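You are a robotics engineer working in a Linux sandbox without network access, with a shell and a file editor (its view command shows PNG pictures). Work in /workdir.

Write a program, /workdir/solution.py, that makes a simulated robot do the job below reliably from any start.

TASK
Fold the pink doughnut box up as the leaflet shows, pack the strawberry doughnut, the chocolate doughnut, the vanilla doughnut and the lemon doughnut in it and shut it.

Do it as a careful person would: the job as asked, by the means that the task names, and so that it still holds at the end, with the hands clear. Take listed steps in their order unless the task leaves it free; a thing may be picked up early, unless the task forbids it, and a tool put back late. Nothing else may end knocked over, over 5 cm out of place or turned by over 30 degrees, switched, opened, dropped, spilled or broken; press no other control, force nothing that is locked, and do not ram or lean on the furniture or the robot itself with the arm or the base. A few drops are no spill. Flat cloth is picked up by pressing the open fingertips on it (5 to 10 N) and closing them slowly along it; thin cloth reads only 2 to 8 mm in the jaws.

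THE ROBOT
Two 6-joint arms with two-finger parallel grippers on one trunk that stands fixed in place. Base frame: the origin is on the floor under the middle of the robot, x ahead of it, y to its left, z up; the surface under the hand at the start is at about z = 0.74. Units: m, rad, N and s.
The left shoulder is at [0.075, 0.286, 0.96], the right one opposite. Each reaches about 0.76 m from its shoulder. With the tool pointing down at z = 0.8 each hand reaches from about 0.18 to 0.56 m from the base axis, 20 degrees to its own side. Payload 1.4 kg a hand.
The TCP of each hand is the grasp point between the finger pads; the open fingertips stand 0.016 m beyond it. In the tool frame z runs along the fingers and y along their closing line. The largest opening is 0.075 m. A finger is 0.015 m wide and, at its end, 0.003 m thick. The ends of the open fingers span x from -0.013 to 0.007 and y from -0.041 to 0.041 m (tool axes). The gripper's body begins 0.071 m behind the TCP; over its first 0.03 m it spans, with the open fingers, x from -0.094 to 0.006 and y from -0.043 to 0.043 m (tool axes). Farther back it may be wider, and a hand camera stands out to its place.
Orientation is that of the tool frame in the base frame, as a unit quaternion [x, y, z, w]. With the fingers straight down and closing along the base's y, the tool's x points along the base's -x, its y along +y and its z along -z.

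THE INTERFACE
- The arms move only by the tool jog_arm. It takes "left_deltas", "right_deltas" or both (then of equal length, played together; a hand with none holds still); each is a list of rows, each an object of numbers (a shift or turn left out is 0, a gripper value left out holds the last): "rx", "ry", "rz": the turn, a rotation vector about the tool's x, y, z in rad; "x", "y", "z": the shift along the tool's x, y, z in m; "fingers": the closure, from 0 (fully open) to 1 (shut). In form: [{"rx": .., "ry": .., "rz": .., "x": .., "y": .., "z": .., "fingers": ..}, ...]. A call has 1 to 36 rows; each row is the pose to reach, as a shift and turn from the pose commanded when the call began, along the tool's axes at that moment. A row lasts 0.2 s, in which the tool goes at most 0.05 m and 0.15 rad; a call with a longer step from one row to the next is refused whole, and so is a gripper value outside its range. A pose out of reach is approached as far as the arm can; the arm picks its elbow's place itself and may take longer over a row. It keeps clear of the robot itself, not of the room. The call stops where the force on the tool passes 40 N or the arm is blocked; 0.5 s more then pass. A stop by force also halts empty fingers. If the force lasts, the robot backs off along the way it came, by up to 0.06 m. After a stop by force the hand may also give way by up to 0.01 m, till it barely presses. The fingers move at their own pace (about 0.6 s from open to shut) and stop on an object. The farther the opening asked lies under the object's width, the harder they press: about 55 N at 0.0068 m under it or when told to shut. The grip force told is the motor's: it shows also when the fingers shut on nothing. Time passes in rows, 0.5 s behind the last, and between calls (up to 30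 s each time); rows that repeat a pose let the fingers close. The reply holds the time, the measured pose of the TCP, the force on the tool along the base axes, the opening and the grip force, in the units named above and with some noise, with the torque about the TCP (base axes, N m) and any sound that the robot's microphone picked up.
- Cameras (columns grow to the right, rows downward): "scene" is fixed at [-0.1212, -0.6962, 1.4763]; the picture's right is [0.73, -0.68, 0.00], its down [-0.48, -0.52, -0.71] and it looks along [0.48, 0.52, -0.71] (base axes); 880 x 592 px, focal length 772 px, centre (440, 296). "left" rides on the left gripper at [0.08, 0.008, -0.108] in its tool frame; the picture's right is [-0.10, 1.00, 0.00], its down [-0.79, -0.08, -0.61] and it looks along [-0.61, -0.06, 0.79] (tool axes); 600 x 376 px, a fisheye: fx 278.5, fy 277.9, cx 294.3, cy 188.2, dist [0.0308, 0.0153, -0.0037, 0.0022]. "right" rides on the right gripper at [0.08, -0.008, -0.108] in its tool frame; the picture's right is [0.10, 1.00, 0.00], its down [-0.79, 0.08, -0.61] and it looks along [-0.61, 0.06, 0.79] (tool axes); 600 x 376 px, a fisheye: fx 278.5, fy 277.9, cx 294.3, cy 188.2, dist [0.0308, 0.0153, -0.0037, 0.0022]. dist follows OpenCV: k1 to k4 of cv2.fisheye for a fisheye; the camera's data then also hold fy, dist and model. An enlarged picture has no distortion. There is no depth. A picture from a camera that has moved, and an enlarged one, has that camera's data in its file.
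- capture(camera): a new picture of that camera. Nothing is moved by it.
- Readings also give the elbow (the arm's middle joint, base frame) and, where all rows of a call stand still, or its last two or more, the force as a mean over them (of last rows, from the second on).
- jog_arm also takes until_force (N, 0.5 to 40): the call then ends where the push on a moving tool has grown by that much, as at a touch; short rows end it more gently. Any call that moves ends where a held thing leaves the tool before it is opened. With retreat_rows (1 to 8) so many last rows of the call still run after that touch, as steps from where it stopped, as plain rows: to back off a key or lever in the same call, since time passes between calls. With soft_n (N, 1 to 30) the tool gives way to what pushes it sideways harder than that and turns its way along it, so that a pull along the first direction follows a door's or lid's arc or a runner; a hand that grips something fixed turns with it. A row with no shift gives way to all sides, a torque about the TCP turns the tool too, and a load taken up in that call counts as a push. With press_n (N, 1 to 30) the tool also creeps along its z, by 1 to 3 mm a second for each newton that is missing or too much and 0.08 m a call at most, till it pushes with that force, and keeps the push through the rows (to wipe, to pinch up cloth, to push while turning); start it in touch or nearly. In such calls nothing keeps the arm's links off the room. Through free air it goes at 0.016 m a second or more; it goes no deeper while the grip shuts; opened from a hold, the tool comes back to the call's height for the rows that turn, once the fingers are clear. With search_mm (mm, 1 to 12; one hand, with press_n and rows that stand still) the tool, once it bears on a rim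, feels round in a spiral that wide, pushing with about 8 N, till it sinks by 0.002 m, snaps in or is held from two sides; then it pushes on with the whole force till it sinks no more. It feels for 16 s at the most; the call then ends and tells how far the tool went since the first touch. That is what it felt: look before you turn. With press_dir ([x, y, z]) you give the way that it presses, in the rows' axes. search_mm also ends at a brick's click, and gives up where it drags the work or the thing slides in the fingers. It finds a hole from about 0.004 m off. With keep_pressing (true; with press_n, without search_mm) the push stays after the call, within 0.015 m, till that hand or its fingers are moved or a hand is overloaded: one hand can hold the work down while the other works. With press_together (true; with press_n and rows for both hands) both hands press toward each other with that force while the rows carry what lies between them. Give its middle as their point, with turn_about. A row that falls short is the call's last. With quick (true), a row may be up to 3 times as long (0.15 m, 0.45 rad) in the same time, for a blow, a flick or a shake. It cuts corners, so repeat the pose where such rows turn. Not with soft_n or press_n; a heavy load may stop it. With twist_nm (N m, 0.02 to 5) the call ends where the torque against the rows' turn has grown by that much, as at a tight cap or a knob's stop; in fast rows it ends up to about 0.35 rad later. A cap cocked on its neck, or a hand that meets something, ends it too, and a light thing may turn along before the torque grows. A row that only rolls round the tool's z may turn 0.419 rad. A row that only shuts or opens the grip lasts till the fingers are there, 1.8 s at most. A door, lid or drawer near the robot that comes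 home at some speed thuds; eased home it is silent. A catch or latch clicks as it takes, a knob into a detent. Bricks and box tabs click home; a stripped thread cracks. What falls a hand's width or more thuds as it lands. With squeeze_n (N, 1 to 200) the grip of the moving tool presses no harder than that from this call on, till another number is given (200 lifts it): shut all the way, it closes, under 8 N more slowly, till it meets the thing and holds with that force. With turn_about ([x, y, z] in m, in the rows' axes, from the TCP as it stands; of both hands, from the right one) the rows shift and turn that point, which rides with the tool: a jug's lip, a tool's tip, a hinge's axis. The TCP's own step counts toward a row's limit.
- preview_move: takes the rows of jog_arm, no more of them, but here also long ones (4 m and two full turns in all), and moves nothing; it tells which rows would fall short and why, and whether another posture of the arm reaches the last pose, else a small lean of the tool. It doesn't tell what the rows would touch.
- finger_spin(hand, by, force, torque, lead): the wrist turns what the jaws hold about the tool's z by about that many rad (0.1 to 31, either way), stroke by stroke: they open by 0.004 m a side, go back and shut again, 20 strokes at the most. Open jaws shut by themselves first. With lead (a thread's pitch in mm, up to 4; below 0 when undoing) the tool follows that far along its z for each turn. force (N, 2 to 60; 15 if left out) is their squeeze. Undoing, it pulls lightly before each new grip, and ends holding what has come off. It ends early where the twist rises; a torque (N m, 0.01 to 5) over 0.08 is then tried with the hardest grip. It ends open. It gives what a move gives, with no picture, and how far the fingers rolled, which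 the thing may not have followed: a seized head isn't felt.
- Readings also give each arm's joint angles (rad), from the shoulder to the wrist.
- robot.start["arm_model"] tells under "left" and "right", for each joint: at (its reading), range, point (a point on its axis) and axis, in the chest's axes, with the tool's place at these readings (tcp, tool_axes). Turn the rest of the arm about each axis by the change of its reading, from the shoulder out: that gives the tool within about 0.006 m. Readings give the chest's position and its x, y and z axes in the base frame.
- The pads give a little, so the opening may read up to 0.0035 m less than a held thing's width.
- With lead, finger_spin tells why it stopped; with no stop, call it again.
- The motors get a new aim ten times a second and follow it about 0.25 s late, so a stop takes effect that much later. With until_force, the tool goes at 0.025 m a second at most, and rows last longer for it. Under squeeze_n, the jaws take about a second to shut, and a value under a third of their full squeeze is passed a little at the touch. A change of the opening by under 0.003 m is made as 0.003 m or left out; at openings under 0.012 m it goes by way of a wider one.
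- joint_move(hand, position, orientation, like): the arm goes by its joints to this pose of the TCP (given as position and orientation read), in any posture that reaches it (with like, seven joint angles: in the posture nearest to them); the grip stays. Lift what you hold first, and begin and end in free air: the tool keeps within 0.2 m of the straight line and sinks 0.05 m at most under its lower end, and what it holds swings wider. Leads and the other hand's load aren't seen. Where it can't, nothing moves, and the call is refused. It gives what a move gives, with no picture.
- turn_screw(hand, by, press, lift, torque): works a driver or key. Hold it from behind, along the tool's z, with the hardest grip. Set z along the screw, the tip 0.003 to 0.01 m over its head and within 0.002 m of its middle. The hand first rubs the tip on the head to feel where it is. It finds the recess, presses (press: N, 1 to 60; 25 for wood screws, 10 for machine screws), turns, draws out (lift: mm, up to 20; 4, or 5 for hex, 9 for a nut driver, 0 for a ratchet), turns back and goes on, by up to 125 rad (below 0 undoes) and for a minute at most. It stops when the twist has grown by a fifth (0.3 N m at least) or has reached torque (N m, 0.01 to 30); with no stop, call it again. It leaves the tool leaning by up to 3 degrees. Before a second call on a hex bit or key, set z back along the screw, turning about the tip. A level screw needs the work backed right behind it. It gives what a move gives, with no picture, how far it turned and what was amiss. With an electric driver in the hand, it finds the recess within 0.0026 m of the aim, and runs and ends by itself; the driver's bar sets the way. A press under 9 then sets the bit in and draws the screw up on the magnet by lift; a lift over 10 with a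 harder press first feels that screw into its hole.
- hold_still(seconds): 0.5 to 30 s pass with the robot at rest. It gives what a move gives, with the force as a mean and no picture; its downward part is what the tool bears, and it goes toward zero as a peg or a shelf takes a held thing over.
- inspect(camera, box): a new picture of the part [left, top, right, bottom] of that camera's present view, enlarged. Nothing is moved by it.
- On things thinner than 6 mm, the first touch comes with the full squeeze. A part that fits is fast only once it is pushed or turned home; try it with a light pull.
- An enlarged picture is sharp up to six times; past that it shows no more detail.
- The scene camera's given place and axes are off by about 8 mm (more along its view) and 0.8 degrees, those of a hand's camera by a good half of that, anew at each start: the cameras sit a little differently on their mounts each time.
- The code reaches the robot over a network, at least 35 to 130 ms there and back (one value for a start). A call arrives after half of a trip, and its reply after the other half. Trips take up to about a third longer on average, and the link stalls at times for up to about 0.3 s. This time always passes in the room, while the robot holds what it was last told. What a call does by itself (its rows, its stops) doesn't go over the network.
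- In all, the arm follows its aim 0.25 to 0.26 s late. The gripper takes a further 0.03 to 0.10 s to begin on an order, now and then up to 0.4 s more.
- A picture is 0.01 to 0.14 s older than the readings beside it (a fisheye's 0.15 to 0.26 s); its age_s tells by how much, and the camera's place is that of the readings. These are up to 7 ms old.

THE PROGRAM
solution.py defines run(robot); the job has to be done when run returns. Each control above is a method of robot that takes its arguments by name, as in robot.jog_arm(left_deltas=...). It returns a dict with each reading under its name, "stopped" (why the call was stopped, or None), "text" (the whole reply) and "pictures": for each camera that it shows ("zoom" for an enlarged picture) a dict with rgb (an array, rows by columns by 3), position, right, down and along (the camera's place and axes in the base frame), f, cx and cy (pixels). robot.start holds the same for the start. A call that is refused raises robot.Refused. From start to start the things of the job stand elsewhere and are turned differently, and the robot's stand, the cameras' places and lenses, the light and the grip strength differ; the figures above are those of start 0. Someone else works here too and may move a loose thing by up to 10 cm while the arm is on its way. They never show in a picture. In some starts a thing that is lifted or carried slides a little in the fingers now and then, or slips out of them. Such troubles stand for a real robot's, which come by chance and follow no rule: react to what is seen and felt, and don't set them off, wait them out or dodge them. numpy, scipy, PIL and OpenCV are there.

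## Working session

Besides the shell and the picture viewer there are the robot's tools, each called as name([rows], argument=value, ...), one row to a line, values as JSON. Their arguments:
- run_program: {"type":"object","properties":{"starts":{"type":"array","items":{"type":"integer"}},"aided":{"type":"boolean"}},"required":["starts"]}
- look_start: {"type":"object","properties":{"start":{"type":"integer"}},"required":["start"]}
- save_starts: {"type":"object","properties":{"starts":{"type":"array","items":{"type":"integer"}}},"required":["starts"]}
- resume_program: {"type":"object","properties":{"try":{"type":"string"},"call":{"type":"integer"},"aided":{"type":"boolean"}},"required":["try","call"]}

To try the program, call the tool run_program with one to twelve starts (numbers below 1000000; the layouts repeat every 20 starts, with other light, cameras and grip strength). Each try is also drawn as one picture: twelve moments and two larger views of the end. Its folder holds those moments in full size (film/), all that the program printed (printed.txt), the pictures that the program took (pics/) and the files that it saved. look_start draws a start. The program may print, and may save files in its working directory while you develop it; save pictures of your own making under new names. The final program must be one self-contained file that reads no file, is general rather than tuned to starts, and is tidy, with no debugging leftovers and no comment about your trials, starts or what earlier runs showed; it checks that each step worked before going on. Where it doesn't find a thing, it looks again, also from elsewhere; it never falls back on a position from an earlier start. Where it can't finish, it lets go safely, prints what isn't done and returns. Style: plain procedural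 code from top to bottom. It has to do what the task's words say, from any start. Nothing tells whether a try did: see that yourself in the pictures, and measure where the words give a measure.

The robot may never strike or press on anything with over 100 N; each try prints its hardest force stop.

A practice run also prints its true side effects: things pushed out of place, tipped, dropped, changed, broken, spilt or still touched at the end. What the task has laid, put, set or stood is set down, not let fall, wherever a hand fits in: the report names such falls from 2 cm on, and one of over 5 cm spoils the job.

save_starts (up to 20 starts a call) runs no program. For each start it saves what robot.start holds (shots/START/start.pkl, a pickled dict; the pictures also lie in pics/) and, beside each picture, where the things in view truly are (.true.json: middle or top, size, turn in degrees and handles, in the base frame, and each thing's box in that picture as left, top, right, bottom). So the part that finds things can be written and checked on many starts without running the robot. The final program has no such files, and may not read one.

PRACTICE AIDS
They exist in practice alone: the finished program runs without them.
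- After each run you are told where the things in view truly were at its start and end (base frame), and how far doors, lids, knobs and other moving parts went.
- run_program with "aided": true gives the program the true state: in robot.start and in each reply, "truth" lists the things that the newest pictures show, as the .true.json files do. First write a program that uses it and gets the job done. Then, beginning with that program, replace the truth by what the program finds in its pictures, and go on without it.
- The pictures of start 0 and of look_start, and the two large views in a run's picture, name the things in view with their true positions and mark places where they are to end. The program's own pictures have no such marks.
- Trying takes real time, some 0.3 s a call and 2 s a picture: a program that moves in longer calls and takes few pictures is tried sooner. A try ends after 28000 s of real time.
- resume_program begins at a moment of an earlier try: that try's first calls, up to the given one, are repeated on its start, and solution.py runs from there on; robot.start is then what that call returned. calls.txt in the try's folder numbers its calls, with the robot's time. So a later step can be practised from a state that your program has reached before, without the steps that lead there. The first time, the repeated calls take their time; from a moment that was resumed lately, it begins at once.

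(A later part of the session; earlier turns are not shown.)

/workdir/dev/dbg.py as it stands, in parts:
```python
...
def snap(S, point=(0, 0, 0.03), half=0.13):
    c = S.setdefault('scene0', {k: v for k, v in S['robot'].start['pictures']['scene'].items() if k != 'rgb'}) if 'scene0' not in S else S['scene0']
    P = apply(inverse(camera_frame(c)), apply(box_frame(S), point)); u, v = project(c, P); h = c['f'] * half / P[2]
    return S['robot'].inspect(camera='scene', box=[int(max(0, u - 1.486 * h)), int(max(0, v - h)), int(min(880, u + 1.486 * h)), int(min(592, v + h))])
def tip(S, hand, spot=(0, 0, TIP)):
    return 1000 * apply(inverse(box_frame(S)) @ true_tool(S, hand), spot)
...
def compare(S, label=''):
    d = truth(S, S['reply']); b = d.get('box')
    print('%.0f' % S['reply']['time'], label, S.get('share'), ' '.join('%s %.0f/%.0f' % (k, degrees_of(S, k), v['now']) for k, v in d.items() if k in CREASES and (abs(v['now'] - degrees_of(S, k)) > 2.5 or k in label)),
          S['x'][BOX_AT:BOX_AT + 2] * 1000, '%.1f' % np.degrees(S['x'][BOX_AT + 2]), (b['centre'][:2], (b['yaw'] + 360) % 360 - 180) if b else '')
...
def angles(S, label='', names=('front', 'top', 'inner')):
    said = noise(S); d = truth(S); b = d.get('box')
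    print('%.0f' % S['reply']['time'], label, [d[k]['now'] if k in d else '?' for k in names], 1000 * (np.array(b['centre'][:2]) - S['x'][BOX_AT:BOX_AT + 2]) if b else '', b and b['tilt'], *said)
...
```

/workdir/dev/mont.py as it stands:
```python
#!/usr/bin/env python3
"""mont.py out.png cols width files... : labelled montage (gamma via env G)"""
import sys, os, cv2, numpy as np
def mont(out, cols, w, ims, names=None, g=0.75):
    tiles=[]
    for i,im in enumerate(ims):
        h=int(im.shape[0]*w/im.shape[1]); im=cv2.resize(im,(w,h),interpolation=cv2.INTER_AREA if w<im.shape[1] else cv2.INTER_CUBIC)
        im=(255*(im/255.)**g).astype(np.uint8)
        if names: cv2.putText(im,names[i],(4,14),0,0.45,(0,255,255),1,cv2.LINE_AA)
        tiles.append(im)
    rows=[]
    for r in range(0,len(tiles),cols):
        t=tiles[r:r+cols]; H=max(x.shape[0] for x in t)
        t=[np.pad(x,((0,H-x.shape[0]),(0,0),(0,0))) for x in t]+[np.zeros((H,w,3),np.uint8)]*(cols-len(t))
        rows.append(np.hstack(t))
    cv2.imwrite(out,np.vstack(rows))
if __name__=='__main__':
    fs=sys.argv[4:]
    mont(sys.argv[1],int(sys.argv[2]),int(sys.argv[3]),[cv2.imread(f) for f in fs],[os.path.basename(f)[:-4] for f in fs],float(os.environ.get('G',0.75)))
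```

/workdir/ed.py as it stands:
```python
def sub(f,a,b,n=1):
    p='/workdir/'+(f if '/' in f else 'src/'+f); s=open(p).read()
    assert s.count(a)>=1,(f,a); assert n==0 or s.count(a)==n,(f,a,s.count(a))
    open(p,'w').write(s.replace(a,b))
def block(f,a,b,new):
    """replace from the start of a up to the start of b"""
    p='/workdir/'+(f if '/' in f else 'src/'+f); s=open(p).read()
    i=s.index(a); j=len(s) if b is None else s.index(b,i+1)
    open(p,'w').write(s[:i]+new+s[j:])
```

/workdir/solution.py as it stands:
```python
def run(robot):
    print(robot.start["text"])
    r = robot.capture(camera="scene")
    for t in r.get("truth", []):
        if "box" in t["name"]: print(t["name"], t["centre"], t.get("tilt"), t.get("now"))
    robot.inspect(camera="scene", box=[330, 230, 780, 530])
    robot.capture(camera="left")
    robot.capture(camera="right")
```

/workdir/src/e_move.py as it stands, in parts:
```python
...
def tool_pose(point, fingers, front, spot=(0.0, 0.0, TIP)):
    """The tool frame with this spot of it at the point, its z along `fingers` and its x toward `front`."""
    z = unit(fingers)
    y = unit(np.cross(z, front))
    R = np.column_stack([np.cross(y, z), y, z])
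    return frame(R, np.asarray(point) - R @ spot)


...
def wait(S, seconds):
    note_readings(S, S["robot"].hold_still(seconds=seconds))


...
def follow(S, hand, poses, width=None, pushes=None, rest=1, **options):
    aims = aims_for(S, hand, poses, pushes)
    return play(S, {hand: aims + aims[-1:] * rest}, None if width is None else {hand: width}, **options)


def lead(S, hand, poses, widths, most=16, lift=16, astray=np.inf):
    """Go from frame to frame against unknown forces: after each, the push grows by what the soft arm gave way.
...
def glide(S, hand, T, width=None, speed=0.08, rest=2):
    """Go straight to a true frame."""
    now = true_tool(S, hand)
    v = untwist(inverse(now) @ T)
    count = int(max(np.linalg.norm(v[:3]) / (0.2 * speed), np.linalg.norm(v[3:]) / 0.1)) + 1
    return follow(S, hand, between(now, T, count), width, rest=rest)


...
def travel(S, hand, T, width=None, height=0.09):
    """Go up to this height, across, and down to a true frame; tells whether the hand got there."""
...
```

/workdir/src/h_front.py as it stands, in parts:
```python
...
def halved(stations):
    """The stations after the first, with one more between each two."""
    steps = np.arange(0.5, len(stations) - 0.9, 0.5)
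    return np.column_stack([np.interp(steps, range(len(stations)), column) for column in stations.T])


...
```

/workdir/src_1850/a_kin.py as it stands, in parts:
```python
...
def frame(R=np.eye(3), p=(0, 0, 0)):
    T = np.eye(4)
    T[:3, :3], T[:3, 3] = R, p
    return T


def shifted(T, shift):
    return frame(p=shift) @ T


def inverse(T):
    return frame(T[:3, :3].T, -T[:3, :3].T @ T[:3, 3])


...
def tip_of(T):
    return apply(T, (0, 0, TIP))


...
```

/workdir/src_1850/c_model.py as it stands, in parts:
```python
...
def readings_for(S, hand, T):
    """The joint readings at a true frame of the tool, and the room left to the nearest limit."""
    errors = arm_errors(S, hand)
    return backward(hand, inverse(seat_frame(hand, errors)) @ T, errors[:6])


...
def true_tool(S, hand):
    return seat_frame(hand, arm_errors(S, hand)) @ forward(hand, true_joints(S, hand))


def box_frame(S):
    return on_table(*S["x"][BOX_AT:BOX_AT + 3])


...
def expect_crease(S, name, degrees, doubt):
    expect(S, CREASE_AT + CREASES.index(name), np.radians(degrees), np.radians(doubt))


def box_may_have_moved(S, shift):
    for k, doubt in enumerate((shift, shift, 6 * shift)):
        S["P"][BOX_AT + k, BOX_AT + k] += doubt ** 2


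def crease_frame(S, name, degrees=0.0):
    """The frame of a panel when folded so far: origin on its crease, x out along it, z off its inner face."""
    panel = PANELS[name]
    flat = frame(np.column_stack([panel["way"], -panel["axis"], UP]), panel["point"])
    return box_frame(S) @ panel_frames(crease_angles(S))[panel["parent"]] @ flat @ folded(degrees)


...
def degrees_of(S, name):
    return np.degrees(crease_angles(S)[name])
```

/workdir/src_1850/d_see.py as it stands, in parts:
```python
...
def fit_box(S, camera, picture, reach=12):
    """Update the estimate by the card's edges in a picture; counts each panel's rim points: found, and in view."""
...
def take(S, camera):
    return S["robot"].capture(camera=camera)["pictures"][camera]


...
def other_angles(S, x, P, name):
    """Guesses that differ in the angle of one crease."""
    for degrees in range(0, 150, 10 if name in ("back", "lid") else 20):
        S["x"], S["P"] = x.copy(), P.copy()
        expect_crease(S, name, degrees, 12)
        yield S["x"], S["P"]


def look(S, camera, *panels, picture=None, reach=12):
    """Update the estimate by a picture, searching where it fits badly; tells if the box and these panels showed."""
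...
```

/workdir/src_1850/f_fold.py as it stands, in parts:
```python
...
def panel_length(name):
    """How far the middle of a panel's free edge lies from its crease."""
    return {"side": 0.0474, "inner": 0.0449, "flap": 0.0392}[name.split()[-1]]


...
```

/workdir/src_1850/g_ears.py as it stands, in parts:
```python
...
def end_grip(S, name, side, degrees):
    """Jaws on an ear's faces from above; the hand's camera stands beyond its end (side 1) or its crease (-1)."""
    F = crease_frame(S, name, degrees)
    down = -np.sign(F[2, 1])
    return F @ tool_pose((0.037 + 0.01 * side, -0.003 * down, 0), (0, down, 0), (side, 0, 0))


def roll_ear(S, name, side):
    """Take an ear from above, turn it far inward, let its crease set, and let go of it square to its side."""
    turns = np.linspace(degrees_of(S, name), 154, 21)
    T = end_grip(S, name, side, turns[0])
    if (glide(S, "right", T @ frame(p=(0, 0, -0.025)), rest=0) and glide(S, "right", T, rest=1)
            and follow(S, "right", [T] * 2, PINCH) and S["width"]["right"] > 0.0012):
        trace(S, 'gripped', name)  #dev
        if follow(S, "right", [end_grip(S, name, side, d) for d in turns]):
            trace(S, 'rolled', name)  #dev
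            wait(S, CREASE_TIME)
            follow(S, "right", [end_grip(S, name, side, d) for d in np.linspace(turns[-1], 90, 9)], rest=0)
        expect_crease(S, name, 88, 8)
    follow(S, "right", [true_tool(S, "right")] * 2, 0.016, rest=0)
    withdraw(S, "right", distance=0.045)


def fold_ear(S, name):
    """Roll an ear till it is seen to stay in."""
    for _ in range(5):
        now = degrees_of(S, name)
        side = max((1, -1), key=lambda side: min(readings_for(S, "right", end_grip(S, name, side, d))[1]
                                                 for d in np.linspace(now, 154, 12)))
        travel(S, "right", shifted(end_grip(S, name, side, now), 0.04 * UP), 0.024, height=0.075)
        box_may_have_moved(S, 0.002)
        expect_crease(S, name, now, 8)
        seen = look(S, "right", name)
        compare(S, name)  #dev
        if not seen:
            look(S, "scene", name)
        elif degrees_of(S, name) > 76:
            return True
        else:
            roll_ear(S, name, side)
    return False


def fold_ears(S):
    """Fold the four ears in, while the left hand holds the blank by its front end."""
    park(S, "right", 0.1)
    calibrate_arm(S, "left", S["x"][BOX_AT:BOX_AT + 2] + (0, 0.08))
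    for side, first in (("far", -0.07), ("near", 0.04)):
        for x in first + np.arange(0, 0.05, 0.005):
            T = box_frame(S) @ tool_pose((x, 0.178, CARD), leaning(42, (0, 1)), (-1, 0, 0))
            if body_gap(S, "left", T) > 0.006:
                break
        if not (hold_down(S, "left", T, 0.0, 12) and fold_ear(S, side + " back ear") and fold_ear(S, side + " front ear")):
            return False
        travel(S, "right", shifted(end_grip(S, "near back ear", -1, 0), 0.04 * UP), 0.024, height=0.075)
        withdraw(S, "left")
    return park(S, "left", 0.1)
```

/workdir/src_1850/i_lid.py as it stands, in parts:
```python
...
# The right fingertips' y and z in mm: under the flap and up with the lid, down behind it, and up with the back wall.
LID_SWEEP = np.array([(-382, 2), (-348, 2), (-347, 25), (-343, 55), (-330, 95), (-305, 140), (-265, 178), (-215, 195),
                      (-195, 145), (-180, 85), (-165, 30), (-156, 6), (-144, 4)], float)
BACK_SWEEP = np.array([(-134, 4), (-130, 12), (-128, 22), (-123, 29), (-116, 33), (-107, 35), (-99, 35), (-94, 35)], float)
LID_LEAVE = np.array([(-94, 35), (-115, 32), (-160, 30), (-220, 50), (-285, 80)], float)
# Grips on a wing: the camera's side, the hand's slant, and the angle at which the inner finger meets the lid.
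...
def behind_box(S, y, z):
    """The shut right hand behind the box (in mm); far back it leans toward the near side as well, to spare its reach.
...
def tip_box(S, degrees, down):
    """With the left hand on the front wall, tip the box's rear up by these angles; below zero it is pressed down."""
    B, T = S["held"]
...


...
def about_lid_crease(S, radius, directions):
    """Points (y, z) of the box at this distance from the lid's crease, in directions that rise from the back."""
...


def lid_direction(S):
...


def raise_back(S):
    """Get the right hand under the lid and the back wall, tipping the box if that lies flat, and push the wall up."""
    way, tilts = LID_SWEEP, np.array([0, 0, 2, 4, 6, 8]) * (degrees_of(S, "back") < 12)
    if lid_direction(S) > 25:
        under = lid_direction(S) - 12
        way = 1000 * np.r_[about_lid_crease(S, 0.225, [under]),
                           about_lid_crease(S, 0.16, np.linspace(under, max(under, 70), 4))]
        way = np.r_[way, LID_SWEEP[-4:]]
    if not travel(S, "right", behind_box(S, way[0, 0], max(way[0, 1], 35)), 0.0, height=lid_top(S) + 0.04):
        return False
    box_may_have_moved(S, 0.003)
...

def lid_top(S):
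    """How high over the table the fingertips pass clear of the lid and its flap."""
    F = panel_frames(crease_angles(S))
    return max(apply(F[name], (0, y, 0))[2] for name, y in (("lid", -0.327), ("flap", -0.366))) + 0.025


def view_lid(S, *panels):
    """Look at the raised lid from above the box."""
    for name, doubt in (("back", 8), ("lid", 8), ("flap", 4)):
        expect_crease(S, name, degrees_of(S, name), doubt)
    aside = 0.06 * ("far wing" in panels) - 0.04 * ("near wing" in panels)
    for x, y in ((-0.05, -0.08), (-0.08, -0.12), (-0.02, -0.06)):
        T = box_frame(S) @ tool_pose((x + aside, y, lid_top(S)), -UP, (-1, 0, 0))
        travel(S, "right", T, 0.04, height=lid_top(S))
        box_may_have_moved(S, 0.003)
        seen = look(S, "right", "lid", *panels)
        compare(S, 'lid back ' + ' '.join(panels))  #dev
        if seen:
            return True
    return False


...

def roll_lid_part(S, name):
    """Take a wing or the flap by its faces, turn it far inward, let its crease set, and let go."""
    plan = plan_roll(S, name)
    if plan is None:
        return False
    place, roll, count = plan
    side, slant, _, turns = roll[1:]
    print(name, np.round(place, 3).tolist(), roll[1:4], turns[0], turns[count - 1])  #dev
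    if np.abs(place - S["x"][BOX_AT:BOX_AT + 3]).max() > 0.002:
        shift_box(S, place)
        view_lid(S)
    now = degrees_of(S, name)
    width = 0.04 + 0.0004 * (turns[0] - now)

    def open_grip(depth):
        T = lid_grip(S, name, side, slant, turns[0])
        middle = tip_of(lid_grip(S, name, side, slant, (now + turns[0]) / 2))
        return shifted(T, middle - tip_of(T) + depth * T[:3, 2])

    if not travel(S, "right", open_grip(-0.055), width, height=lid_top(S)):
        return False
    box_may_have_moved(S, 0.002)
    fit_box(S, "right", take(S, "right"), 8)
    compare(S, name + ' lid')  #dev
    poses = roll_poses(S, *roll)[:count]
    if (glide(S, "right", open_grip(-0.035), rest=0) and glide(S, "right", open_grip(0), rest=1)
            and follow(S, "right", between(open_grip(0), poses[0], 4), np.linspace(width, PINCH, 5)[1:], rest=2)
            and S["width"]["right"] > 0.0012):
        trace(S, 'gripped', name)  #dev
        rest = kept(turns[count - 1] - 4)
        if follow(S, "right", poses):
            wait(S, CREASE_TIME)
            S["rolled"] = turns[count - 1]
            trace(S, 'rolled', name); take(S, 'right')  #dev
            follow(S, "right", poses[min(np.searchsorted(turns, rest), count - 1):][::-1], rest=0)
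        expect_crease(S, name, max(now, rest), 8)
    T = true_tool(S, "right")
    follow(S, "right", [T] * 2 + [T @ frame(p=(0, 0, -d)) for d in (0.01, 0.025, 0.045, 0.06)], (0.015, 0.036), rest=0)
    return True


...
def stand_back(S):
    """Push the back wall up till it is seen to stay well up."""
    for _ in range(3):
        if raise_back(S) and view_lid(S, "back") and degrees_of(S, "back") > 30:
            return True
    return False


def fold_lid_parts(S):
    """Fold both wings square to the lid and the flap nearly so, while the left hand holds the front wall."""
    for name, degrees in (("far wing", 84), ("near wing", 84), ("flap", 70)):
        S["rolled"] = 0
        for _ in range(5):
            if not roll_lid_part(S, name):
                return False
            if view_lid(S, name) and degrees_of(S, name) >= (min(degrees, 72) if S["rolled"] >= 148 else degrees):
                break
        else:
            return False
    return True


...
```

```bash
cd /workdir && cat > a.py <<'E'
from ed import *
sub('i_lid.py','''LID_SWEEP = np.array([(-382, 2), (-348, 2), (-347, 25), (-343, 55), (-330, 95), (-305, 140), (-265, 178), (-215, 195),
                      (-195, 145), (-180, 85), (-165, 30), (-156, 6), (-144, 4)], float)
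BACK_SWEEP = np.array([(-134, 4), (-130, 12), (-128, 22), (-123, 29), (-116, 33), (-107, 35), (-99, 35), (-94, 35)], float)
''','''LID_SWEEP = np.array([(-382, 18), (-348, 18), (-347, 32), (-343, 55), (-330, 95), (-305, 140), (-265, 178), (-215, 195),
                      (-195, 145), (-180, 85), (-165, 32), (-156, 13), (-144, 10)], float)
BACK_SWEEP = np.array([(-134, 10), (-130, 15), (-128, 22), (-123, 29), (-116, 33), (-107, 35), (-99, 35), (-94, 35)], float)
''')
block('i_lid.py','def raise_back(S):','def lid_top(S):','''def way_under_lid(S):
    """The right fingertips' way to the back wall, on which they lift the lid by its outer end."""
    if lid_direction(S) <= 25:
        return LID_SWEEP
    under, end = lid_direction(S) - 12, 0.185 + panel_length("flap") * np.cos(np.radians(degrees_of(S, "flap")))
    return np.r_[1000 * about_lid_crease(S, end + 0.03, [under]),
                 1000 * about_lid_crease(S, end - 0.028, np.linspace(under, max(under, 70), 4)), LID_SWEEP[-4:]]


def raise_back(S):
    """Get the right hand under the lid and the back wall, tipping the box if that lies flat, and push the wall up."""
    def poses(stations):
        return [behind_box(S, *station) for station in stations]

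    way, tilts = way_under_lid(S), np.array([0, 0, 2, 4, 6, 8]) * (degrees_of(S, "back") < 12)
    if not travel(S, "right", behind_box(S, way[0, 0], max(way[0, 1], 35)), 0.0, height=lid_top(S) + 0.04):
        return
    box_may_have_moved(S, 0.003)
    fit_box(S, "right", take(S, "right"), 8)
    compare(S, 'behind')  #dev
    under = (tip_box(S, tilts, 12) and glide(S, "right", behind_box(S, *way[0]), rest=0)
             and follow(S, "right", poses(halved(way)), rest=0) and lead(S, "right", poses(BACK_SWEEP[:3]), 0.0, most=6))
    angles(S, 'under', ('front', 'back', 'lid', 'flap')); print(tip(S, 'right'))  #dev
    if tip_box(S, np.r_[tilts[-2:0:-1], -3], 20) and under:
        angles(S, 'level', ('front', 'back', 'lid', 'flap')); print(tip(S, 'right'))  #dev
        lead(S, "right", poses(BACK_SWEEP[[3, 4, 5, 6, 7, 7]]), 0.0, most=11)
        wait(S, CREASE_TIME)
        angles(S, 'up', ('front', 'back', 'lid', 'flap')); print(tip(S, 'right'), S['push']['right']); snap(S, (0, -0.15, 0.03), 0.22)  #dev
        follow(S, "right", poses(halved(LID_LEAVE)))
    else:
        _, y, z = 1000 * tip_of(inverse(box_frame(S)) @ true_tool(S, "right"))
        follow(S, "right", poses(np.linspace((y, z + 10), (-390, max(z, 60)), 10)))
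    tip_box(S, [-2], 10)
    angles(S, 'rest', ('front', 'back', 'lid', 'flap'))  #dev
    expect_crease(S, "back", 42, 8)
    expect_crease(S, "lid", 32, 8)


''')
sub('i_lid.py','''    aside = 0.06 * ("far wing" in panels) - 0.04 * ("near wing" in panels)
    for x, y in ((-0.05, -0.08), (-0.08, -0.12), (-0.02, -0.06)):
        T = box_frame(S) @ tool_pose((x + aside, y, lid_top(S)), -UP, (-1, 0, 0))
        travel(S, "right", T, 0.04, height=lid_top(S))
''','''    aside, height = 0.06 * ("far wing" in panels) - 0.04 * ("near wing" in panels), max(lid_top(S), 0.2)
    for x, y in ((-0.05, -0.08), (-0.08, -0.12), (-0.02, -0.06)):
        travel(S, "right", box_frame(S) @ tool_pose((x + aside, y, height), -UP, (-1, 0, 0)), 0.04, height)
''')
sub('i_lid.py','''        if raise_back(S) and view_lid(S, "back") and degrees_of(S, "back") > 30:
''','''        raise_back(S)
        if view_lid(S, "back") and degrees_of(S, "back") > 30:
''')
sub('i_lid.py','''            if not roll_lid_part(S, name):
                return False
''','''            roll_lid_part(S, name)
''')
sub('i_lid.py','''    if plan is None:
        return False
    place''','''    if plan is None:
        return
    place''')
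sub('i_lid.py','''    if not travel(S, "right", open_grip(-0.055), width, height=lid_top(S)):
        return False
''','''    if not travel(S, "right", open_grip(-0.055), width, height=lid_top(S)):
        return
''')
sub('i_lid.py','''(0.015, 0.036), rest=0)
    return True
''','''(0.015, 0.036), rest=0)
''')
sub('d_see.py','''    for degrees in range(0, 150, 10 if name in ("back", "lid") else 20):
''','''    for degrees in range(-60 if name == "flap" else 0, 150, 10 if name in ("back", "lid") else 20):
''')
block('g_ears.py','def fold_ear(S, name):','def fold_ears(S):','''def view_ear(S, name, side):
    """Look at an ear from above or, as it may show edge on from there, from either side."""
    now = degrees_of(S, name)
    for aside in (0.0, 0.025, -0.02):
        T = end_grip(S, name, side, now)
        travel(S, "right", shifted(T, 0.04 * UP + aside * crease_frame(S, name, now)[:3, 2]), 0.024, height=0.075)
        box_may_have_moved(S, 0.002)
        expect_crease(S, name, now, 8)
        seen = look(S, "right", name)
        compare(S, name)  #dev
        if seen:
            return True
    look(S, "scene", name)
    return False


def fold_ear(S, name):
    """Roll an ear till it is seen to stay in."""
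    for _ in range(5):
        side = max((1, -1), key=lambda side: min(readings_for(S, "right", end_grip(S, name, side, d))[1]
                                                 for d in np.linspace(degrees_of(S, name), 154, 12)))
        if view_ear(S, name, side):
            if degrees_of(S, name) > 76:
                return True
            roll_ear(S, name, side)
    return False


''')
sub('g_ears.py','T @ frame(p=(0, 0, -0.025)), rest=0)','T @ frame(p=(0, 0, -0.033)), rest=0)')
E
python a.py && ./mk.sh dev/full.py && cat src/b_box.py | sed -n 1,53p && sed -n 1,58p src/c_model.py
```

```text
# ---------------------------------------------------------------- the blank
# Box frame: origin on the table under the floor's middle, y to the front wall, x to the far side.

CARD = 0.003


def make_panels():
    """Each panel: its parent, a point on its crease, the way out from the crease, its flat outline."""
    def mirrored(half):
        return half + [(-x, y) for x, y in half[::-1]]

    table = {
        "floor": (None, (0, 0), (0, 1), mirrored([(91.5, -96.5), (91.5, 96.5)])),
        "front": ("floor", (0, 96.5), (0, 1), mirrored([(90.5, 96.5), (92.3, 101), (92.3, 144.6)])),
        "top": ("front", (0, 144.6), (0, 1), mirrored([(88.3, 144.6), (88.3, 151.3)])),
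        "inner": ("top", (0, 151.3), (0, 1), mirrored([(88.4, 151.3), (85.4, 196.2)])),
        "back": ("floor", (0, -96.5), (0, -1), mirrored([(90.8, -144.5), (90.8, -96.5)])),
        "lid": ("back", (0, -144.5), (0, -1), mirrored([(87.3, -326.6), (87.3, -144.5)])),
        "flap": ("lid", (0, -326.6), (0, -1), mirrored([(70.5, -365.8), (81.8, -326.6)])),
    }
    for name, s in (("near", -1), ("far", 1)):
        for part, parent, point, way, outline in (
                ("side", "floor", (91.5, 0), (1, 0), [(91.5, -93.1), (138.9, -93.1), (138.9, 93.1), (91.5, 93.1)]),
                ("front ear", name + " side", (116, 93.1), (0, 1),
                 [(94.4, 93.1), (137, 93.1), (137, 132.5), (127.1, 152.1), (94.4, 152.1)]),
                ("back ear", name + " side", (116, -93.1), (0, -1),
                 [(94.4, -147.7), (127.2, -147.7), (137, -128), (137, -93.1), (94.4, -93.1)]),
                ("wing", "lid", (87.3, -235), (1, 0),
                 [(87.3, -319.3), (126.6, -303.7), (126.6, -193.5), (118.6, -178), (111.1, -166.2), (102.9, -157.4),
                  (94.4, -151.5), (87.3, -150.2)])):
            table[name + " " + part] = (parent, (s * point[0], point[1]), (s * way[0], way[1]),
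                                        [(s * x, y) for x, y in outline][::s])
    return {name: {"parent": parent, "point": np.r_[np.array(point) / 1000, CARD / 2], "way": np.r_[way, 0.0],
                   "axis": np.cross(np.r_[way, 0.0], UP), "outline": np.array(outline, float) / 1000}
            for name, (parent, point, way, outline) in table.items()}


PANELS = make_panels()
TABS = [np.array([(s * 67.6, 196.2), (s * 65.9, 199.1), (s * 34.5, 199.1), (s * 32.8, 196.2)][::s]) / 1000
        for s in (-1, 1)]
PIECES = [(name, panel["outline"]) for name, panel in PANELS.items()] + [("inner", tab) for tab in TABS]
SLOTS = [np.array([(s * 31.9, 87.8), (s * 68.5, 87.8), (s * 68.5, 92), (s * 31.9, 92)][::s]) / 1000 for s in (-1, 1)]


def panel_frames(angles):
    """For each panel the motion from its flat place to its folded one, in the box frame."""
    frames = {"floor": np.eye(4)}
    for name, panel in PANELS.items():
        if panel["parent"]:
            frames[name] = frames[panel["parent"]] @ swing(panel["point"], panel["axis"], angles.get(name, 0.0))
    return frames


# ---------------------------------------------------------------- what is known of the arms, cameras and box
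# One estimate with its covariance holds each arm's errors, the cameras' mounts, the box's place and its creases.

CREASES = [name for name in PANELS if name != "floor"]
ARM_AT = {"left": slice(0, 36), "right": slice(36, 72)}
SCENE_AT, BOX_AT, CREASE_AT = 72, 78, 81
# Six numbers each: the joints' zero errors, the camera's mount, the joints' sag under load, their play under load,
# their play against the motor, and the arm's seat on the trunk.
ARM_GUESS = np.ravel([(0, -2, 4, 0, 0, 0), (0, 0, 0, 0, 0, 0), (0, 1, 1, 3.5, 5.5, 5), (0, 0, 0, 1, 1.4, 3.2),
                      (-3.4, -1.1, -0.2, -0.7, -1.3, -1.3), (0, 0, 0, 0, -17, 0)]) / 1000
ARM_DOUBT = np.ravel([(10, 8, 10, 45, 45, 45), (3, 3, 4, 6, 6, 6), (0.1, 0.6, 1, 2.5, 4, 5), (0.1, 0.1, 0.1, 0.8, 1.2, 1.5),
                      (0.7, 0.4, 0.4, 0.5, 0.6, 0.7), (25, 25, 15, 3, 4, 0.5)]) / 1000
STIFFNESS = np.array([80.0, 80.0, 80.0, 40.0, 10.0, 10.0])


def camera_frame(picture):
    U, _, V = np.linalg.svd(np.column_stack([picture["right"], picture["down"], picture["along"]]))
    return frame(U @ V, picture["position"])


def tool_read(reply, hand):
    return frame(Rotation.from_quat(reply[hand + "_orientation"]).as_matrix(), reply[hand + "_position"])


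def new_state(robot):
    start = robot.start
    guess = np.r_[ARM_GUESS, ARM_GUESS, np.zeros(6), 0.36, -0.18, 0.0, np.zeros(len(CREASES))]
    doubt = np.r_[ARM_DOUBT, ARM_DOUBT, 0.007, 0.007, 0.012, [0.012] * 3, 0.1, 0.1, 0.5, [0.002] * len(CREASES)]
    S = {"robot": robot, "x": guess, "P": np.diag(doubt ** 2),
         "q": {}, "aim": {}, "width": {}, "mount": {}, "drag": {}, "way": {}, "push": {}, "astray": set(),
         "clicks": 0, "carrying": False, "wood": {}}
    note_readings(S, start)
    S["aimed width"] = dict(S["width"])
    for hand in HANDS:
        S["aim"][hand] = S["q"][hand].copy()
        S["mount"][hand] = inverse(tool_read(start, hand)) @ camera_frame(start["pictures"][hand])
        S["drag"][hand] = np.array([np.zeros(6), np.ones(6)])
        S["way"][hand], S["push"][hand] = np.zeros(6), np.zeros(3)
        # Whatever the joints' errors, at the start the tool lies within some millimetres of its reading.
        observe(S, lambda x: true_tool({**S, "x": x}, hand)[:3, 3], start[hand + "_position"], (0.003, 0.005, 0.003))
    return S


def observe(S, model, value, noise):
    """Update the estimate by a measured value, which this function of it foretells; refuses one that is far off."""
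    guess = model(S["x"])
    J = np.column_stack([(model(S["x"] + 1e-6 * e) - guess) / 1e-6 for e in np.eye(len(S["x"]))])
    spread, miss = J @ S["P"] @ J.T + np.diag(noise) ** 2, value - guess
    if miss @ np.linalg.solve(spread, miss) > 25:
        return False
    gain = S["P"] @ J.T @ np.linalg.inv(spread)
    S["x"], S["P"] = S["x"] + gain @ miss, S["P"] - gain @ spread @ gain.T
    return True


def note_readings(S, reply):
```

```bash
cd /workdir && cat > a.py <<'E'
from ed import *
sub('i_lid.py','(-382, 18), (-348, 18), (-347, 32)','(-382, 16), (-348, 16), (-347, 32)')
sub('i_lid.py','''    under = (tip_box(S, tilts, 12) and glide(S, "right", behind_box(S, *way[0]), rest=0)
             and follow(S, "right", poses(halved(way)), rest=0) and lead(S, "right", poses(BACK_SWEEP[:3]), 0.0, most=6))
''','''    tip_box(S, tilts, 12)
    under = (glide(S, "right", behind_box(S, *way[0]), rest=0) and follow(S, "right", poses(halved(way)), rest=0)
             and lead(S, "right", poses(BACK_SWEEP[:3]), 0.0, most=6))
''')
sub('i_lid.py','''    if tip_box(S, np.r_[tilts[-2:0:-1], -3], 20) and under:
''','''    tip_box(S, np.r_[tilts[-2:0:-1], -3], 20)
    if under:
''')
E
python a.py && dev/final.sh
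```

```text
2119 solution.py
```

run_program(starts=[125,126,111])

```text
start 125: the program ran to its end; ended at 957 s after 496 calls; force stops 0; side effects: none; picture: runs/084_start125/film.png
truly, at the start (base frame, m): pink doughnut box middle [0.382, -0.197, 0.741], turned 158.0 degrees; strawberry doughnut middle [0.313, 0.171, 0.755], turned -163.0 degrees; pink doughnut box inside top [0.382, -0.199, 0.743], turned 158.0 degrees; chocolate doughnut middle [0.339, 0.089, 0.755], turned -93.0 degrees; vanilla doughnut middle [0.395, 0.196, 0.754], turned -22.0 degrees; lemon doughnut middle [0.42, 0.115, 0.755], turned 47.0 degrees; pink doughnut box right side middle [0.275, -0.153, 0.741], turned to 0.0 degrees (shut 90.0, open 0.0); doughnut tray middle [0.367, 0.143, 0.745], turned -73.0 degrees; pink doughnut box right front ear middle [0.322, -0.04, 0.741], turned to -0.0 degrees (shut 90.0, open 0.0); pink doughnut box front wall middle [0.428, -0.085, 0.741], turned to -0.0 degrees (shut 90.0, open 0.0); pink doughnut box wall top middle [0.438, -0.06, 0.741], turned to 0.0 degrees (shut 90.0, open 0.0); pink doughnut box right back ear middle [0.23, -0.264, 0.741], turned to 0.0 degrees (shut 90.0, open 0.0); pink doughnut box inner wall middle [0.449, -0.035, 0.741], turned to 0.0 degrees (shut 90.0, open 0.0); pink doughnut box back wall middle [0.336, -0.309, 0.741], turned to 0.0 degrees (shut 90.0, open 0.0); pink doughnut box left side middle [0.489, -0.241, 0.741], turned to 0.0 degrees (shut 90.0, open 0.0); pink doughnut box left front ear middle [0.536, -0.127, 0.741], turned to -0.0 degrees (shut 90.0, open 0.0)
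truly, at the end (base frame, m): pink doughnut box middle [0.352, -0.103, 0.741], turned 178.0 degrees; pink doughnut box inside top [0.352, -0.105, 0.743], turned 178.0 degrees; doughnut tray middle [0.367, 0.143, 0.745], turned -73.0 degrees; pink doughnut box wall top middle [0.355, -0.01, 0.79], turned to 77.9 degrees (shut 90.0, open 0.0); pink doughnut box front wall middle [0.355, -0.006, 0.766], turned to 89.5 degrees (shut 90.0, open 0.0); pink doughnut box lid flap middle [0.355, -0.018, 0.774], turned to 87.9 degrees (shut 90.0, open 0.0); pink doughnut box right front ear middle [0.293, -0.008, 0.766], turned to 89.6 degrees (shut 90.0, open 0.0); pink doughnut box inner wall middle [0.355, -0.013, 0.767], turned to 101.1 degrees (shut 90.0, open 0.0); pink doughnut box left front ear middle [0.417, -0.012, 0.766], turned to 89.6 degrees (shut 90.0, open 0.0); pink doughnut box back wall middle [0.349, -0.201, 0.766], turned to 87.3 degrees (shut 90.0, open 0.0); pink doughnut box right back ear middle [0.284, -0.194, 0.766], turned to 89.4 degrees (shut 90.0, open 0.0); pink doughnut box lid middle [0.352, -0.11, 0.792], turned to 91.5 degrees (shut 90.0, open 0.0); pink doughnut box right lid wing middle [0.265, -0.104, 0.773], turned to 91.1 degrees (shut 90.0, open 0.0); pink doughnut box right side middle [0.26, -0.1, 0.766], turned to 89.4 degrees (shut 90.0, open 0.0); pink doughnut box left side middle [0.444, -0.106, 0.766], turned to 89.4 degrees (shut 90.0, open 0.0)
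truly, parts that move: pink doughnut box right side turns from 90 (shut) to 0 (open) degrees: 0 at the start, 0 to 136.7 on the way, 89.4 at the end; pink doughnut box right front ear turns from 90 (shut) to 0 (open) degrees: -0 at the start, -3.2 to 153.5 on the way, 89.6 at the end; pink doughnut box front wall turns from 90 (shut) to 0 (open) degrees: -0 at the start, -1.5 to 91.8 on the way, 89.5 at the end; pink doughnut box wall top turns from 90 (shut) to 0 (open) degrees: 0 at the start, -0.3 to 81.9 on the way, 77.9 at the end; pink doughnut box right back ear turns from 90 (shut) to 0 (open) degrees: 0 at the start, -3.3 to 153.8 on the way, 89.4 at the end; pink doughnut box inner wall turns from 90 (shut) to 0 (open) degrees: 0 at the start, 0 to 123.5 on the way, 101.1 at the end; pink doughnut box back wall turns from 90 (shut) to 0 (open) degrees: 0 at the start, -0.6 to 90.5 on the way, 87.3 at the end; pink doughnut box left side turns from 90 (shut) to 0 (open) degrees: 0 at the start, 0 to 142.3 on the way, 89.4 at the end

start 126: the program ran to its end; ended at 998 s after 513 calls; force stops 0; side effects: none; picture: runs/084_start126/film.png
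truly, at the start (base frame, m): pink doughnut box middle [0.446, -0.261, 0.741], turned 179.0 degrees; strawberry doughnut middle [0.436, 0.162, 0.755], turned 162.0 degrees; pink doughnut box inside top [0.446, -0.262, 0.743], turned 179.0 degrees; chocolate doughnut middle [0.41, 0.081, 0.755], turned -128.0 degrees; vanilla doughnut middle [0.518, 0.136, 0.754], turned -58.0 degrees; lemon doughnut middle [0.492, 0.054, 0.755], turned 12.0 degrees; doughnut tray middle [0.464, 0.108, 0.745], turned -108.0 degrees; pink doughnut box right front ear middle [0.331, -0.137, 0.741], turned to -0.0 degrees (shut 90.0, open 0.0); pink doughnut box right side middle [0.33, -0.259, 0.741], turned to 0.0 degrees (shut 90.0, open 0.0); pink doughnut box front wall middle [0.447, -0.14, 0.741], turned to -0.0 degrees (shut 90.0, open 0.0); pink doughnut box wall top middle [0.447, -0.112, 0.741], turned to 0.0 degrees (shut 90.0, open 0.0); pink doughnut box inner wall middle [0.448, -0.086, 0.741], turned to 0.0 degrees (shut 90.0, open 0.0); pink doughnut box right back ear middle [0.329, -0.38, 0.741], turned to 0.0 degrees (shut 90.0, open 0.0); pink doughnut box left front ear middle [0.563, -0.139, 0.741], turned to -0.0 degrees (shut 90.0, open 0.0); pink doughnut box back wall middle [0.444, -0.381, 0.741], turned to 0.0 degrees (shut 90.0, open 0.0); pink doughnut box left side middle [0.561, -0.262, 0.741], turned to 0.0 degrees (shut 90.0, open 0.0)
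truly, at the end (base frame, m): pink doughnut box middle [0.356, -0.132, 0.741], turned 180.0 degrees; pink doughnut box inside top [0.356, -0.134, 0.743], turned 180.0 degrees; doughnut tray middle [0.464, 0.108, 0.745], turned -108.0 degrees; pink doughnut box back wall middle [0.355, -0.229, 0.766], turned to 87.7 degrees (shut 90.0, open 0.0); pink doughnut box right back ear middle [0.29, -0.225, 0.766], turned to 89.9 degrees (shut 90.0, open 0.0); pink doughnut box wall top middle [0.356, -0.038, 0.79], turned to 77.4 degrees (shut 90.0, open 0.0); pink doughnut box front wall middle [0.356, -0.035, 0.766], turned to 89.6 degrees (shut 90.0, open 0.0); pink doughnut box right front ear middle [0.294, -0.038, 0.766], turned to 89.6 degrees (shut 90.0, open 0.0); pink doughnut box inner wall middle [0.356, -0.042, 0.767], turned to 101.6 degrees (shut 90.0, open 0.0); pink doughnut box lid flap middle [0.356, -0.047, 0.763], turned to 85.5 degrees (shut 90.0, open 0.0); pink doughnut box left front ear middle [0.419, -0.039, 0.766], turned to 89.6 degrees (shut 90.0, open 0.0); pink doughnut box lid middle [0.356, -0.139, 0.786], turned to 94.3 degrees (shut 90.0, open 0.0); pink doughnut box right lid wing middle [0.268, -0.135, 0.767], turned to 88.6 degrees (shut 90.0, open 0.0); pink doughnut box right side middle [0.264, -0.131, 0.766], turned to 89.6 degrees (shut 90.0, open 0.0); pink doughnut box left side middle [0.447, -0.133, 0.766], turned to 89.6 degrees (shut 90.0, open 0.0)
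truly, parts that move: pink doughnut box right front ear turns from 90 (shut) to 0 (open) degrees: -0 at the start, -9.5 to 154.2 on the way, 89.6 at the end; pink doughnut box right side turns from 90 (shut) to 0 (open) degrees: 0 at the start, 0 to 140.6 on the way, 89.6 at the end; pink doughnut box front wall turns from 90 (shut) to 0 (open) degrees: -0 at the start, -2 to 92 on the way, 89.6 at the end; pink doughnut box wall top turns from 90 (shut) to 0 (open) degrees: 0 at the start, -0.4 to 82.2 on the way, 77.4 at the end; pink doughnut box inner wall turns from 90 (shut) to 0 (open) degrees: 0 at the start, 0 to 123.9 on the way, 101.6 at the end; pink doughnut box right back ear turns from 90 (shut) to 0 (open) degrees: 0 at the start, -9.9 to 153.5 on the way, 89.9 at the end; pink doughnut box left front ear turns from 90 (shut) to 0 (open) degrees: -0 at the start, -13.9 to 153.4 on the way, 89.6 at the end; pink doughnut box back wall turns from 90 (shut) to 0 (open) degrees: 0 at the start, -2 to 90.5 on the way, 87.7 at the end

start 111: the program ran to its end; ended at 1013 s after 509 calls; force stops 0; side effects: none; picture: runs/084_start111/film.png
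truly, at the start (base frame, m): pink doughnut box middle [0.304, -0.109, 0.741], turned -166.0 degrees; strawberry doughnut middle [0.257, 0.237, 0.755], turned 180.0 degrees; pink doughnut box inside top [0.304, -0.11, 0.743], turned -166.0 degrees; chocolate doughnut middle [0.257, 0.152, 0.755], turned -110.0 degrees; vanilla doughnut middle [0.343, 0.238, 0.754], turned -40.0 degrees; lemon doughnut middle [0.343, 0.152, 0.755], turned 30.0 degrees; doughnut tray middle [0.3, 0.195, 0.745], turned -90.0 degrees; pink doughnut box front wall middle [0.275, 0.009, 0.741], turned to -0.0 degrees (shut 90.0, open 0.0); pink doughnut box wall top middle [0.268, 0.035, 0.741], turned to -0.0 degrees (shut 90.0, open 0.0); pink doughnut box right front ear middle [0.162, -0.018, 0.741], turned to -0.0 degrees (shut 90.0, open 0.0); pink doughnut box inner wall middle [0.262, 0.061, 0.741], turned to 0.0 degrees (shut 90.0, open 0.0); pink doughnut box right side middle [0.192, -0.136, 0.741], turned to 0.0 degrees (shut 90.0, open 0.0); pink doughnut box left front ear middle [0.387, 0.038, 0.741], turned to -0.0 degrees (shut 90.0, open 0.0); pink doughnut box left side middle [0.416, -0.081, 0.741], turned to 0.0 degrees (shut 90.0, open 0.0); pink doughnut box back wall middle [0.333, -0.226, 0.741], turned to -0.0 degrees (shut 90.0, open 0.0); pink doughnut box right back ear middle [0.221, -0.253, 0.741], turned to 0.0 degrees (shut 90.0, open 0.0)
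truly, at the end (base frame, m): pink doughnut box middle [0.352, -0.111, 0.741], turned -180.0 degrees; pink doughnut box inside top [0.352, -0.112, 0.743], turned -180.0 degrees; doughnut tray middle [0.3, 0.195, 0.745], turned -90.0 degrees; pink doughnut box wall top middle [0.352, -0.017, 0.79], turned to 80.2 degrees (shut 90.0, open 0.0); pink doughnut box front wall middle [0.351, -0.014, 0.766], turned to 89.5 degrees (shut 90.0, open 0.0); pink doughnut box inner wall middle [0.352, -0.021, 0.767], turned to 98.8 degrees (shut 90.0, open 0.0); pink doughnut box right front ear middle [0.289, -0.017, 0.766], turned to 89.6 degrees (shut 90.0, open 0.0); pink doughnut box back wall middle [0.352, -0.208, 0.766], turned to 88.2 degrees (shut 90.0, open 0.0); pink doughnut box lid flap middle [0.352, -0.025, 0.763], turned to 86.0 degrees (shut 90.0, open 0.0); pink doughnut box right back ear middle [0.287, -0.204, 0.766], turned to 89.5 degrees (shut 90.0, open 0.0); pink doughnut box lid middle [0.352, -0.117, 0.786], turned to 93.9 degrees (shut 90.0, open 0.0); pink doughnut box right lid wing middle [0.265, -0.115, 0.767], turned to 90.9 degrees (shut 90.0, open 0.0); pink doughnut box right side middle [0.26, -0.111, 0.766], turned to 89.5 degrees (shut 90.0, open 0.0); pink doughnut box left side middle [0.444, -0.11, 0.766], turned to 89.5 degrees (shut 90.0, open 0.0); doughnut box leaflet middle [0.59, -0.074, 0.873], turned -86.0 degrees
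truly, parts that move: pink doughnut box front wall turns from 90 (shut) to 0 (open) degrees: -0 at the start, -1.2 to 91.5 on the way, 89.5 at the end; pink doughnut box wall top turns from 90 (shut) to 0 (open) degrees: -0 at the start, -0.3 to 83.9 on the way, 80.2 at the end; pink doughnut box right front ear turns from 90 (shut) to 0 (open) degrees: -0 at the start, -4.7 to 154 on the way, 89.6 at the end; pink doughnut box inner wall turns from 90 (shut) to 0 (open) degrees: 0 at the start, 0 to 125.3 on the way, 98.8 at the end; pink doughnut box right side turns from 90 (shut) to 0 (open) degrees: 0 at the start, 0 to 137.8 on the way, 89.5 at the end; pink doughnut box left front ear turns from 90 (shut) to 0 (open) degrees: -0 at the start, -13.7 to 154.1 on the way, 89.6 at the end; pink doughnut box left side turns from 90 (shut) to 0 (open) degrees: 0 at the start, 0 to 142.5 on the way, 89.5 at the end; pink doughnut box back wall turns from 90 (shut) to 0 (open) degrees: -0 at the start, -0.2 to 90.5 on the way, 88.2 at the end
```

```bash
cd /workdir && cp solution.py final_084.py && cp -r src src_2120; cd runs; tail -22 084_start125/calls.txt | tr '\n' ';' | sed 's/ s jog_arm//g'; python ../dev/mont.py /tmp/m.png 3 560 $(ls 084_start125/pics/*left.png | tail -2) 084_start125/film/11* $(ls 084_start126/pics/*left.png | tail -2) 084_start126/film/11* $(ls 084_start111/pics/*left.png | tail -2) 084_start111/film/11*
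```

```text
475 913.6;476 914.6;477 915.4;478 919.6;479 920.9;480 922.3;481 923.7;482 929.2 s hold_still;483 931.3;484 934.9 s hold_still;485 936.6;486 936.7 s capture;487 940.4;488 942.0;489 943.5;490 945.3;491 947.1;492 947.1 s capture;493 950.7;494 953.3;495 955.1;496 957.4;
```

View /tmp/m.png

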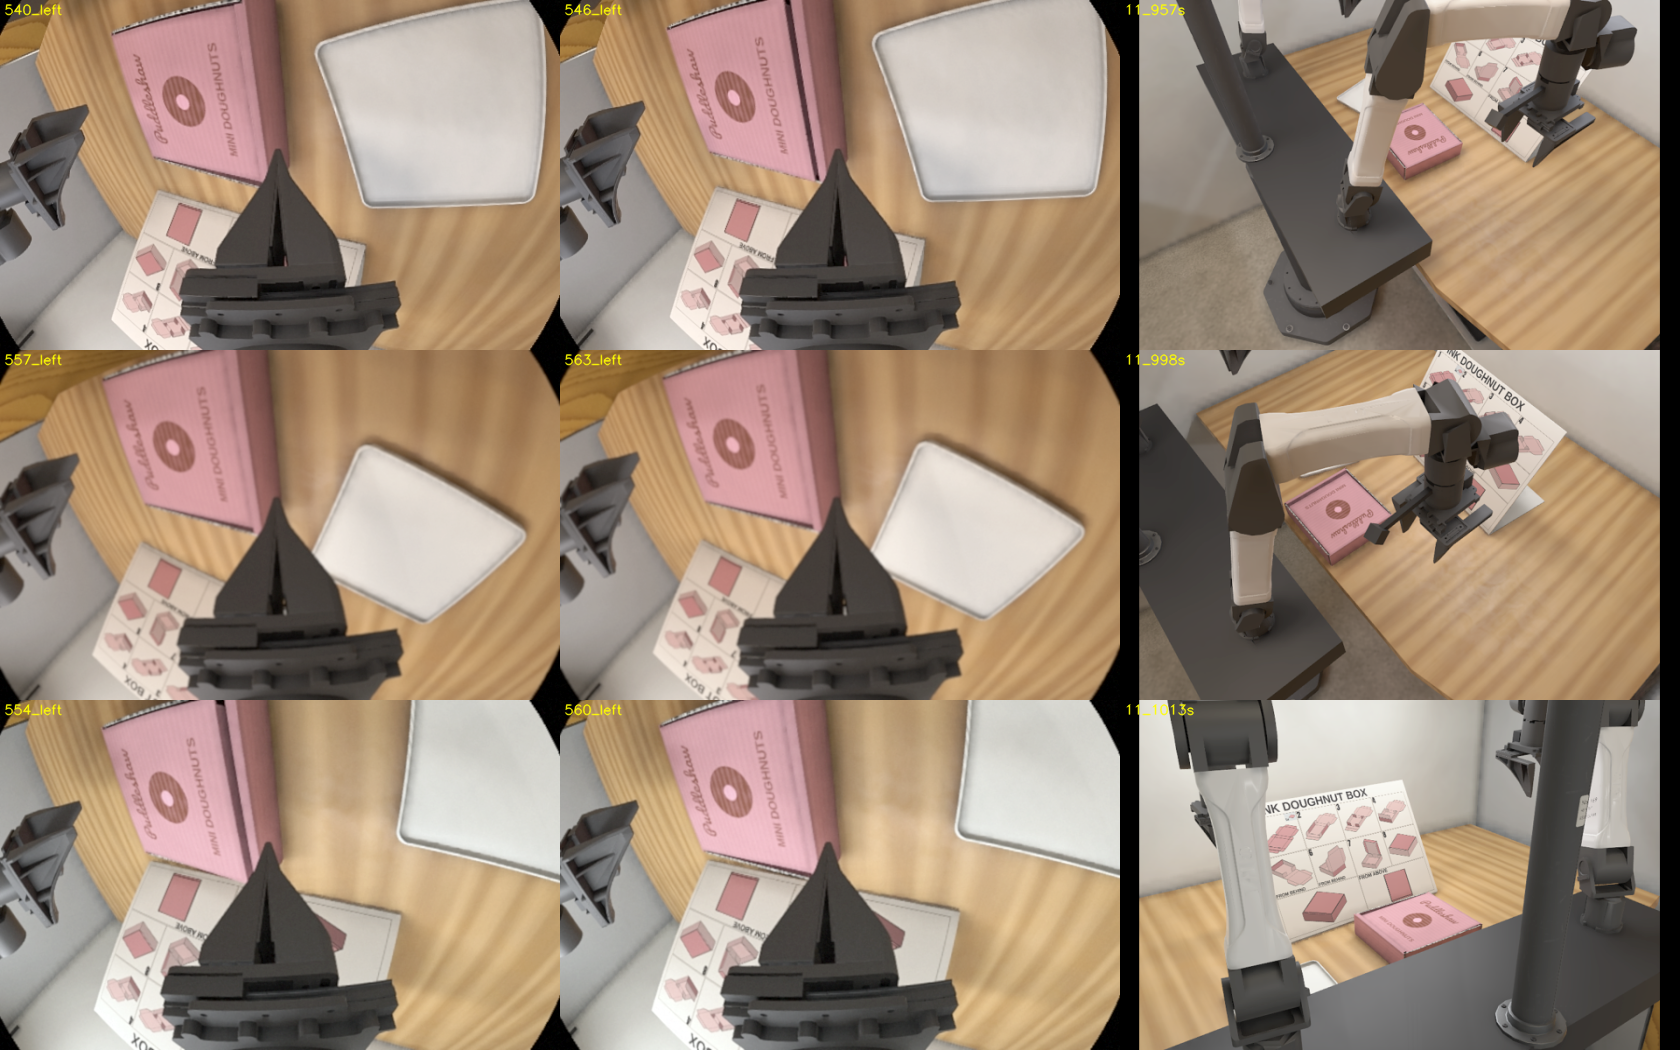

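```bash
cd /workdir && ls; grep -rIl -i "01 January\|06:32\|time limit\|deadline\|You have until" --include='*.txt' --include='*.md' --include='*.json' . 2>/dev/null | head; cmp solution.py runs/084_start111/solution.py && echo "solution.py = last run build"
```

```text
a.py
dev
ed.py
final_074.py
final_079.py
final_082.py
final_084.py
m.png
mk.sh
pics
runs
shots
solution.py
src
src_0812
src_1000
src_1500
src_1600
src_1615
src_1850
src_2120
start0
solution.py = last run build
```

```bash
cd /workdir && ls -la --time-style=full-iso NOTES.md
```

```text
-rw-r--r-- 1 agent agent 9180 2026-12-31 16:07:03.381866174 +0000 NOTES.md
```

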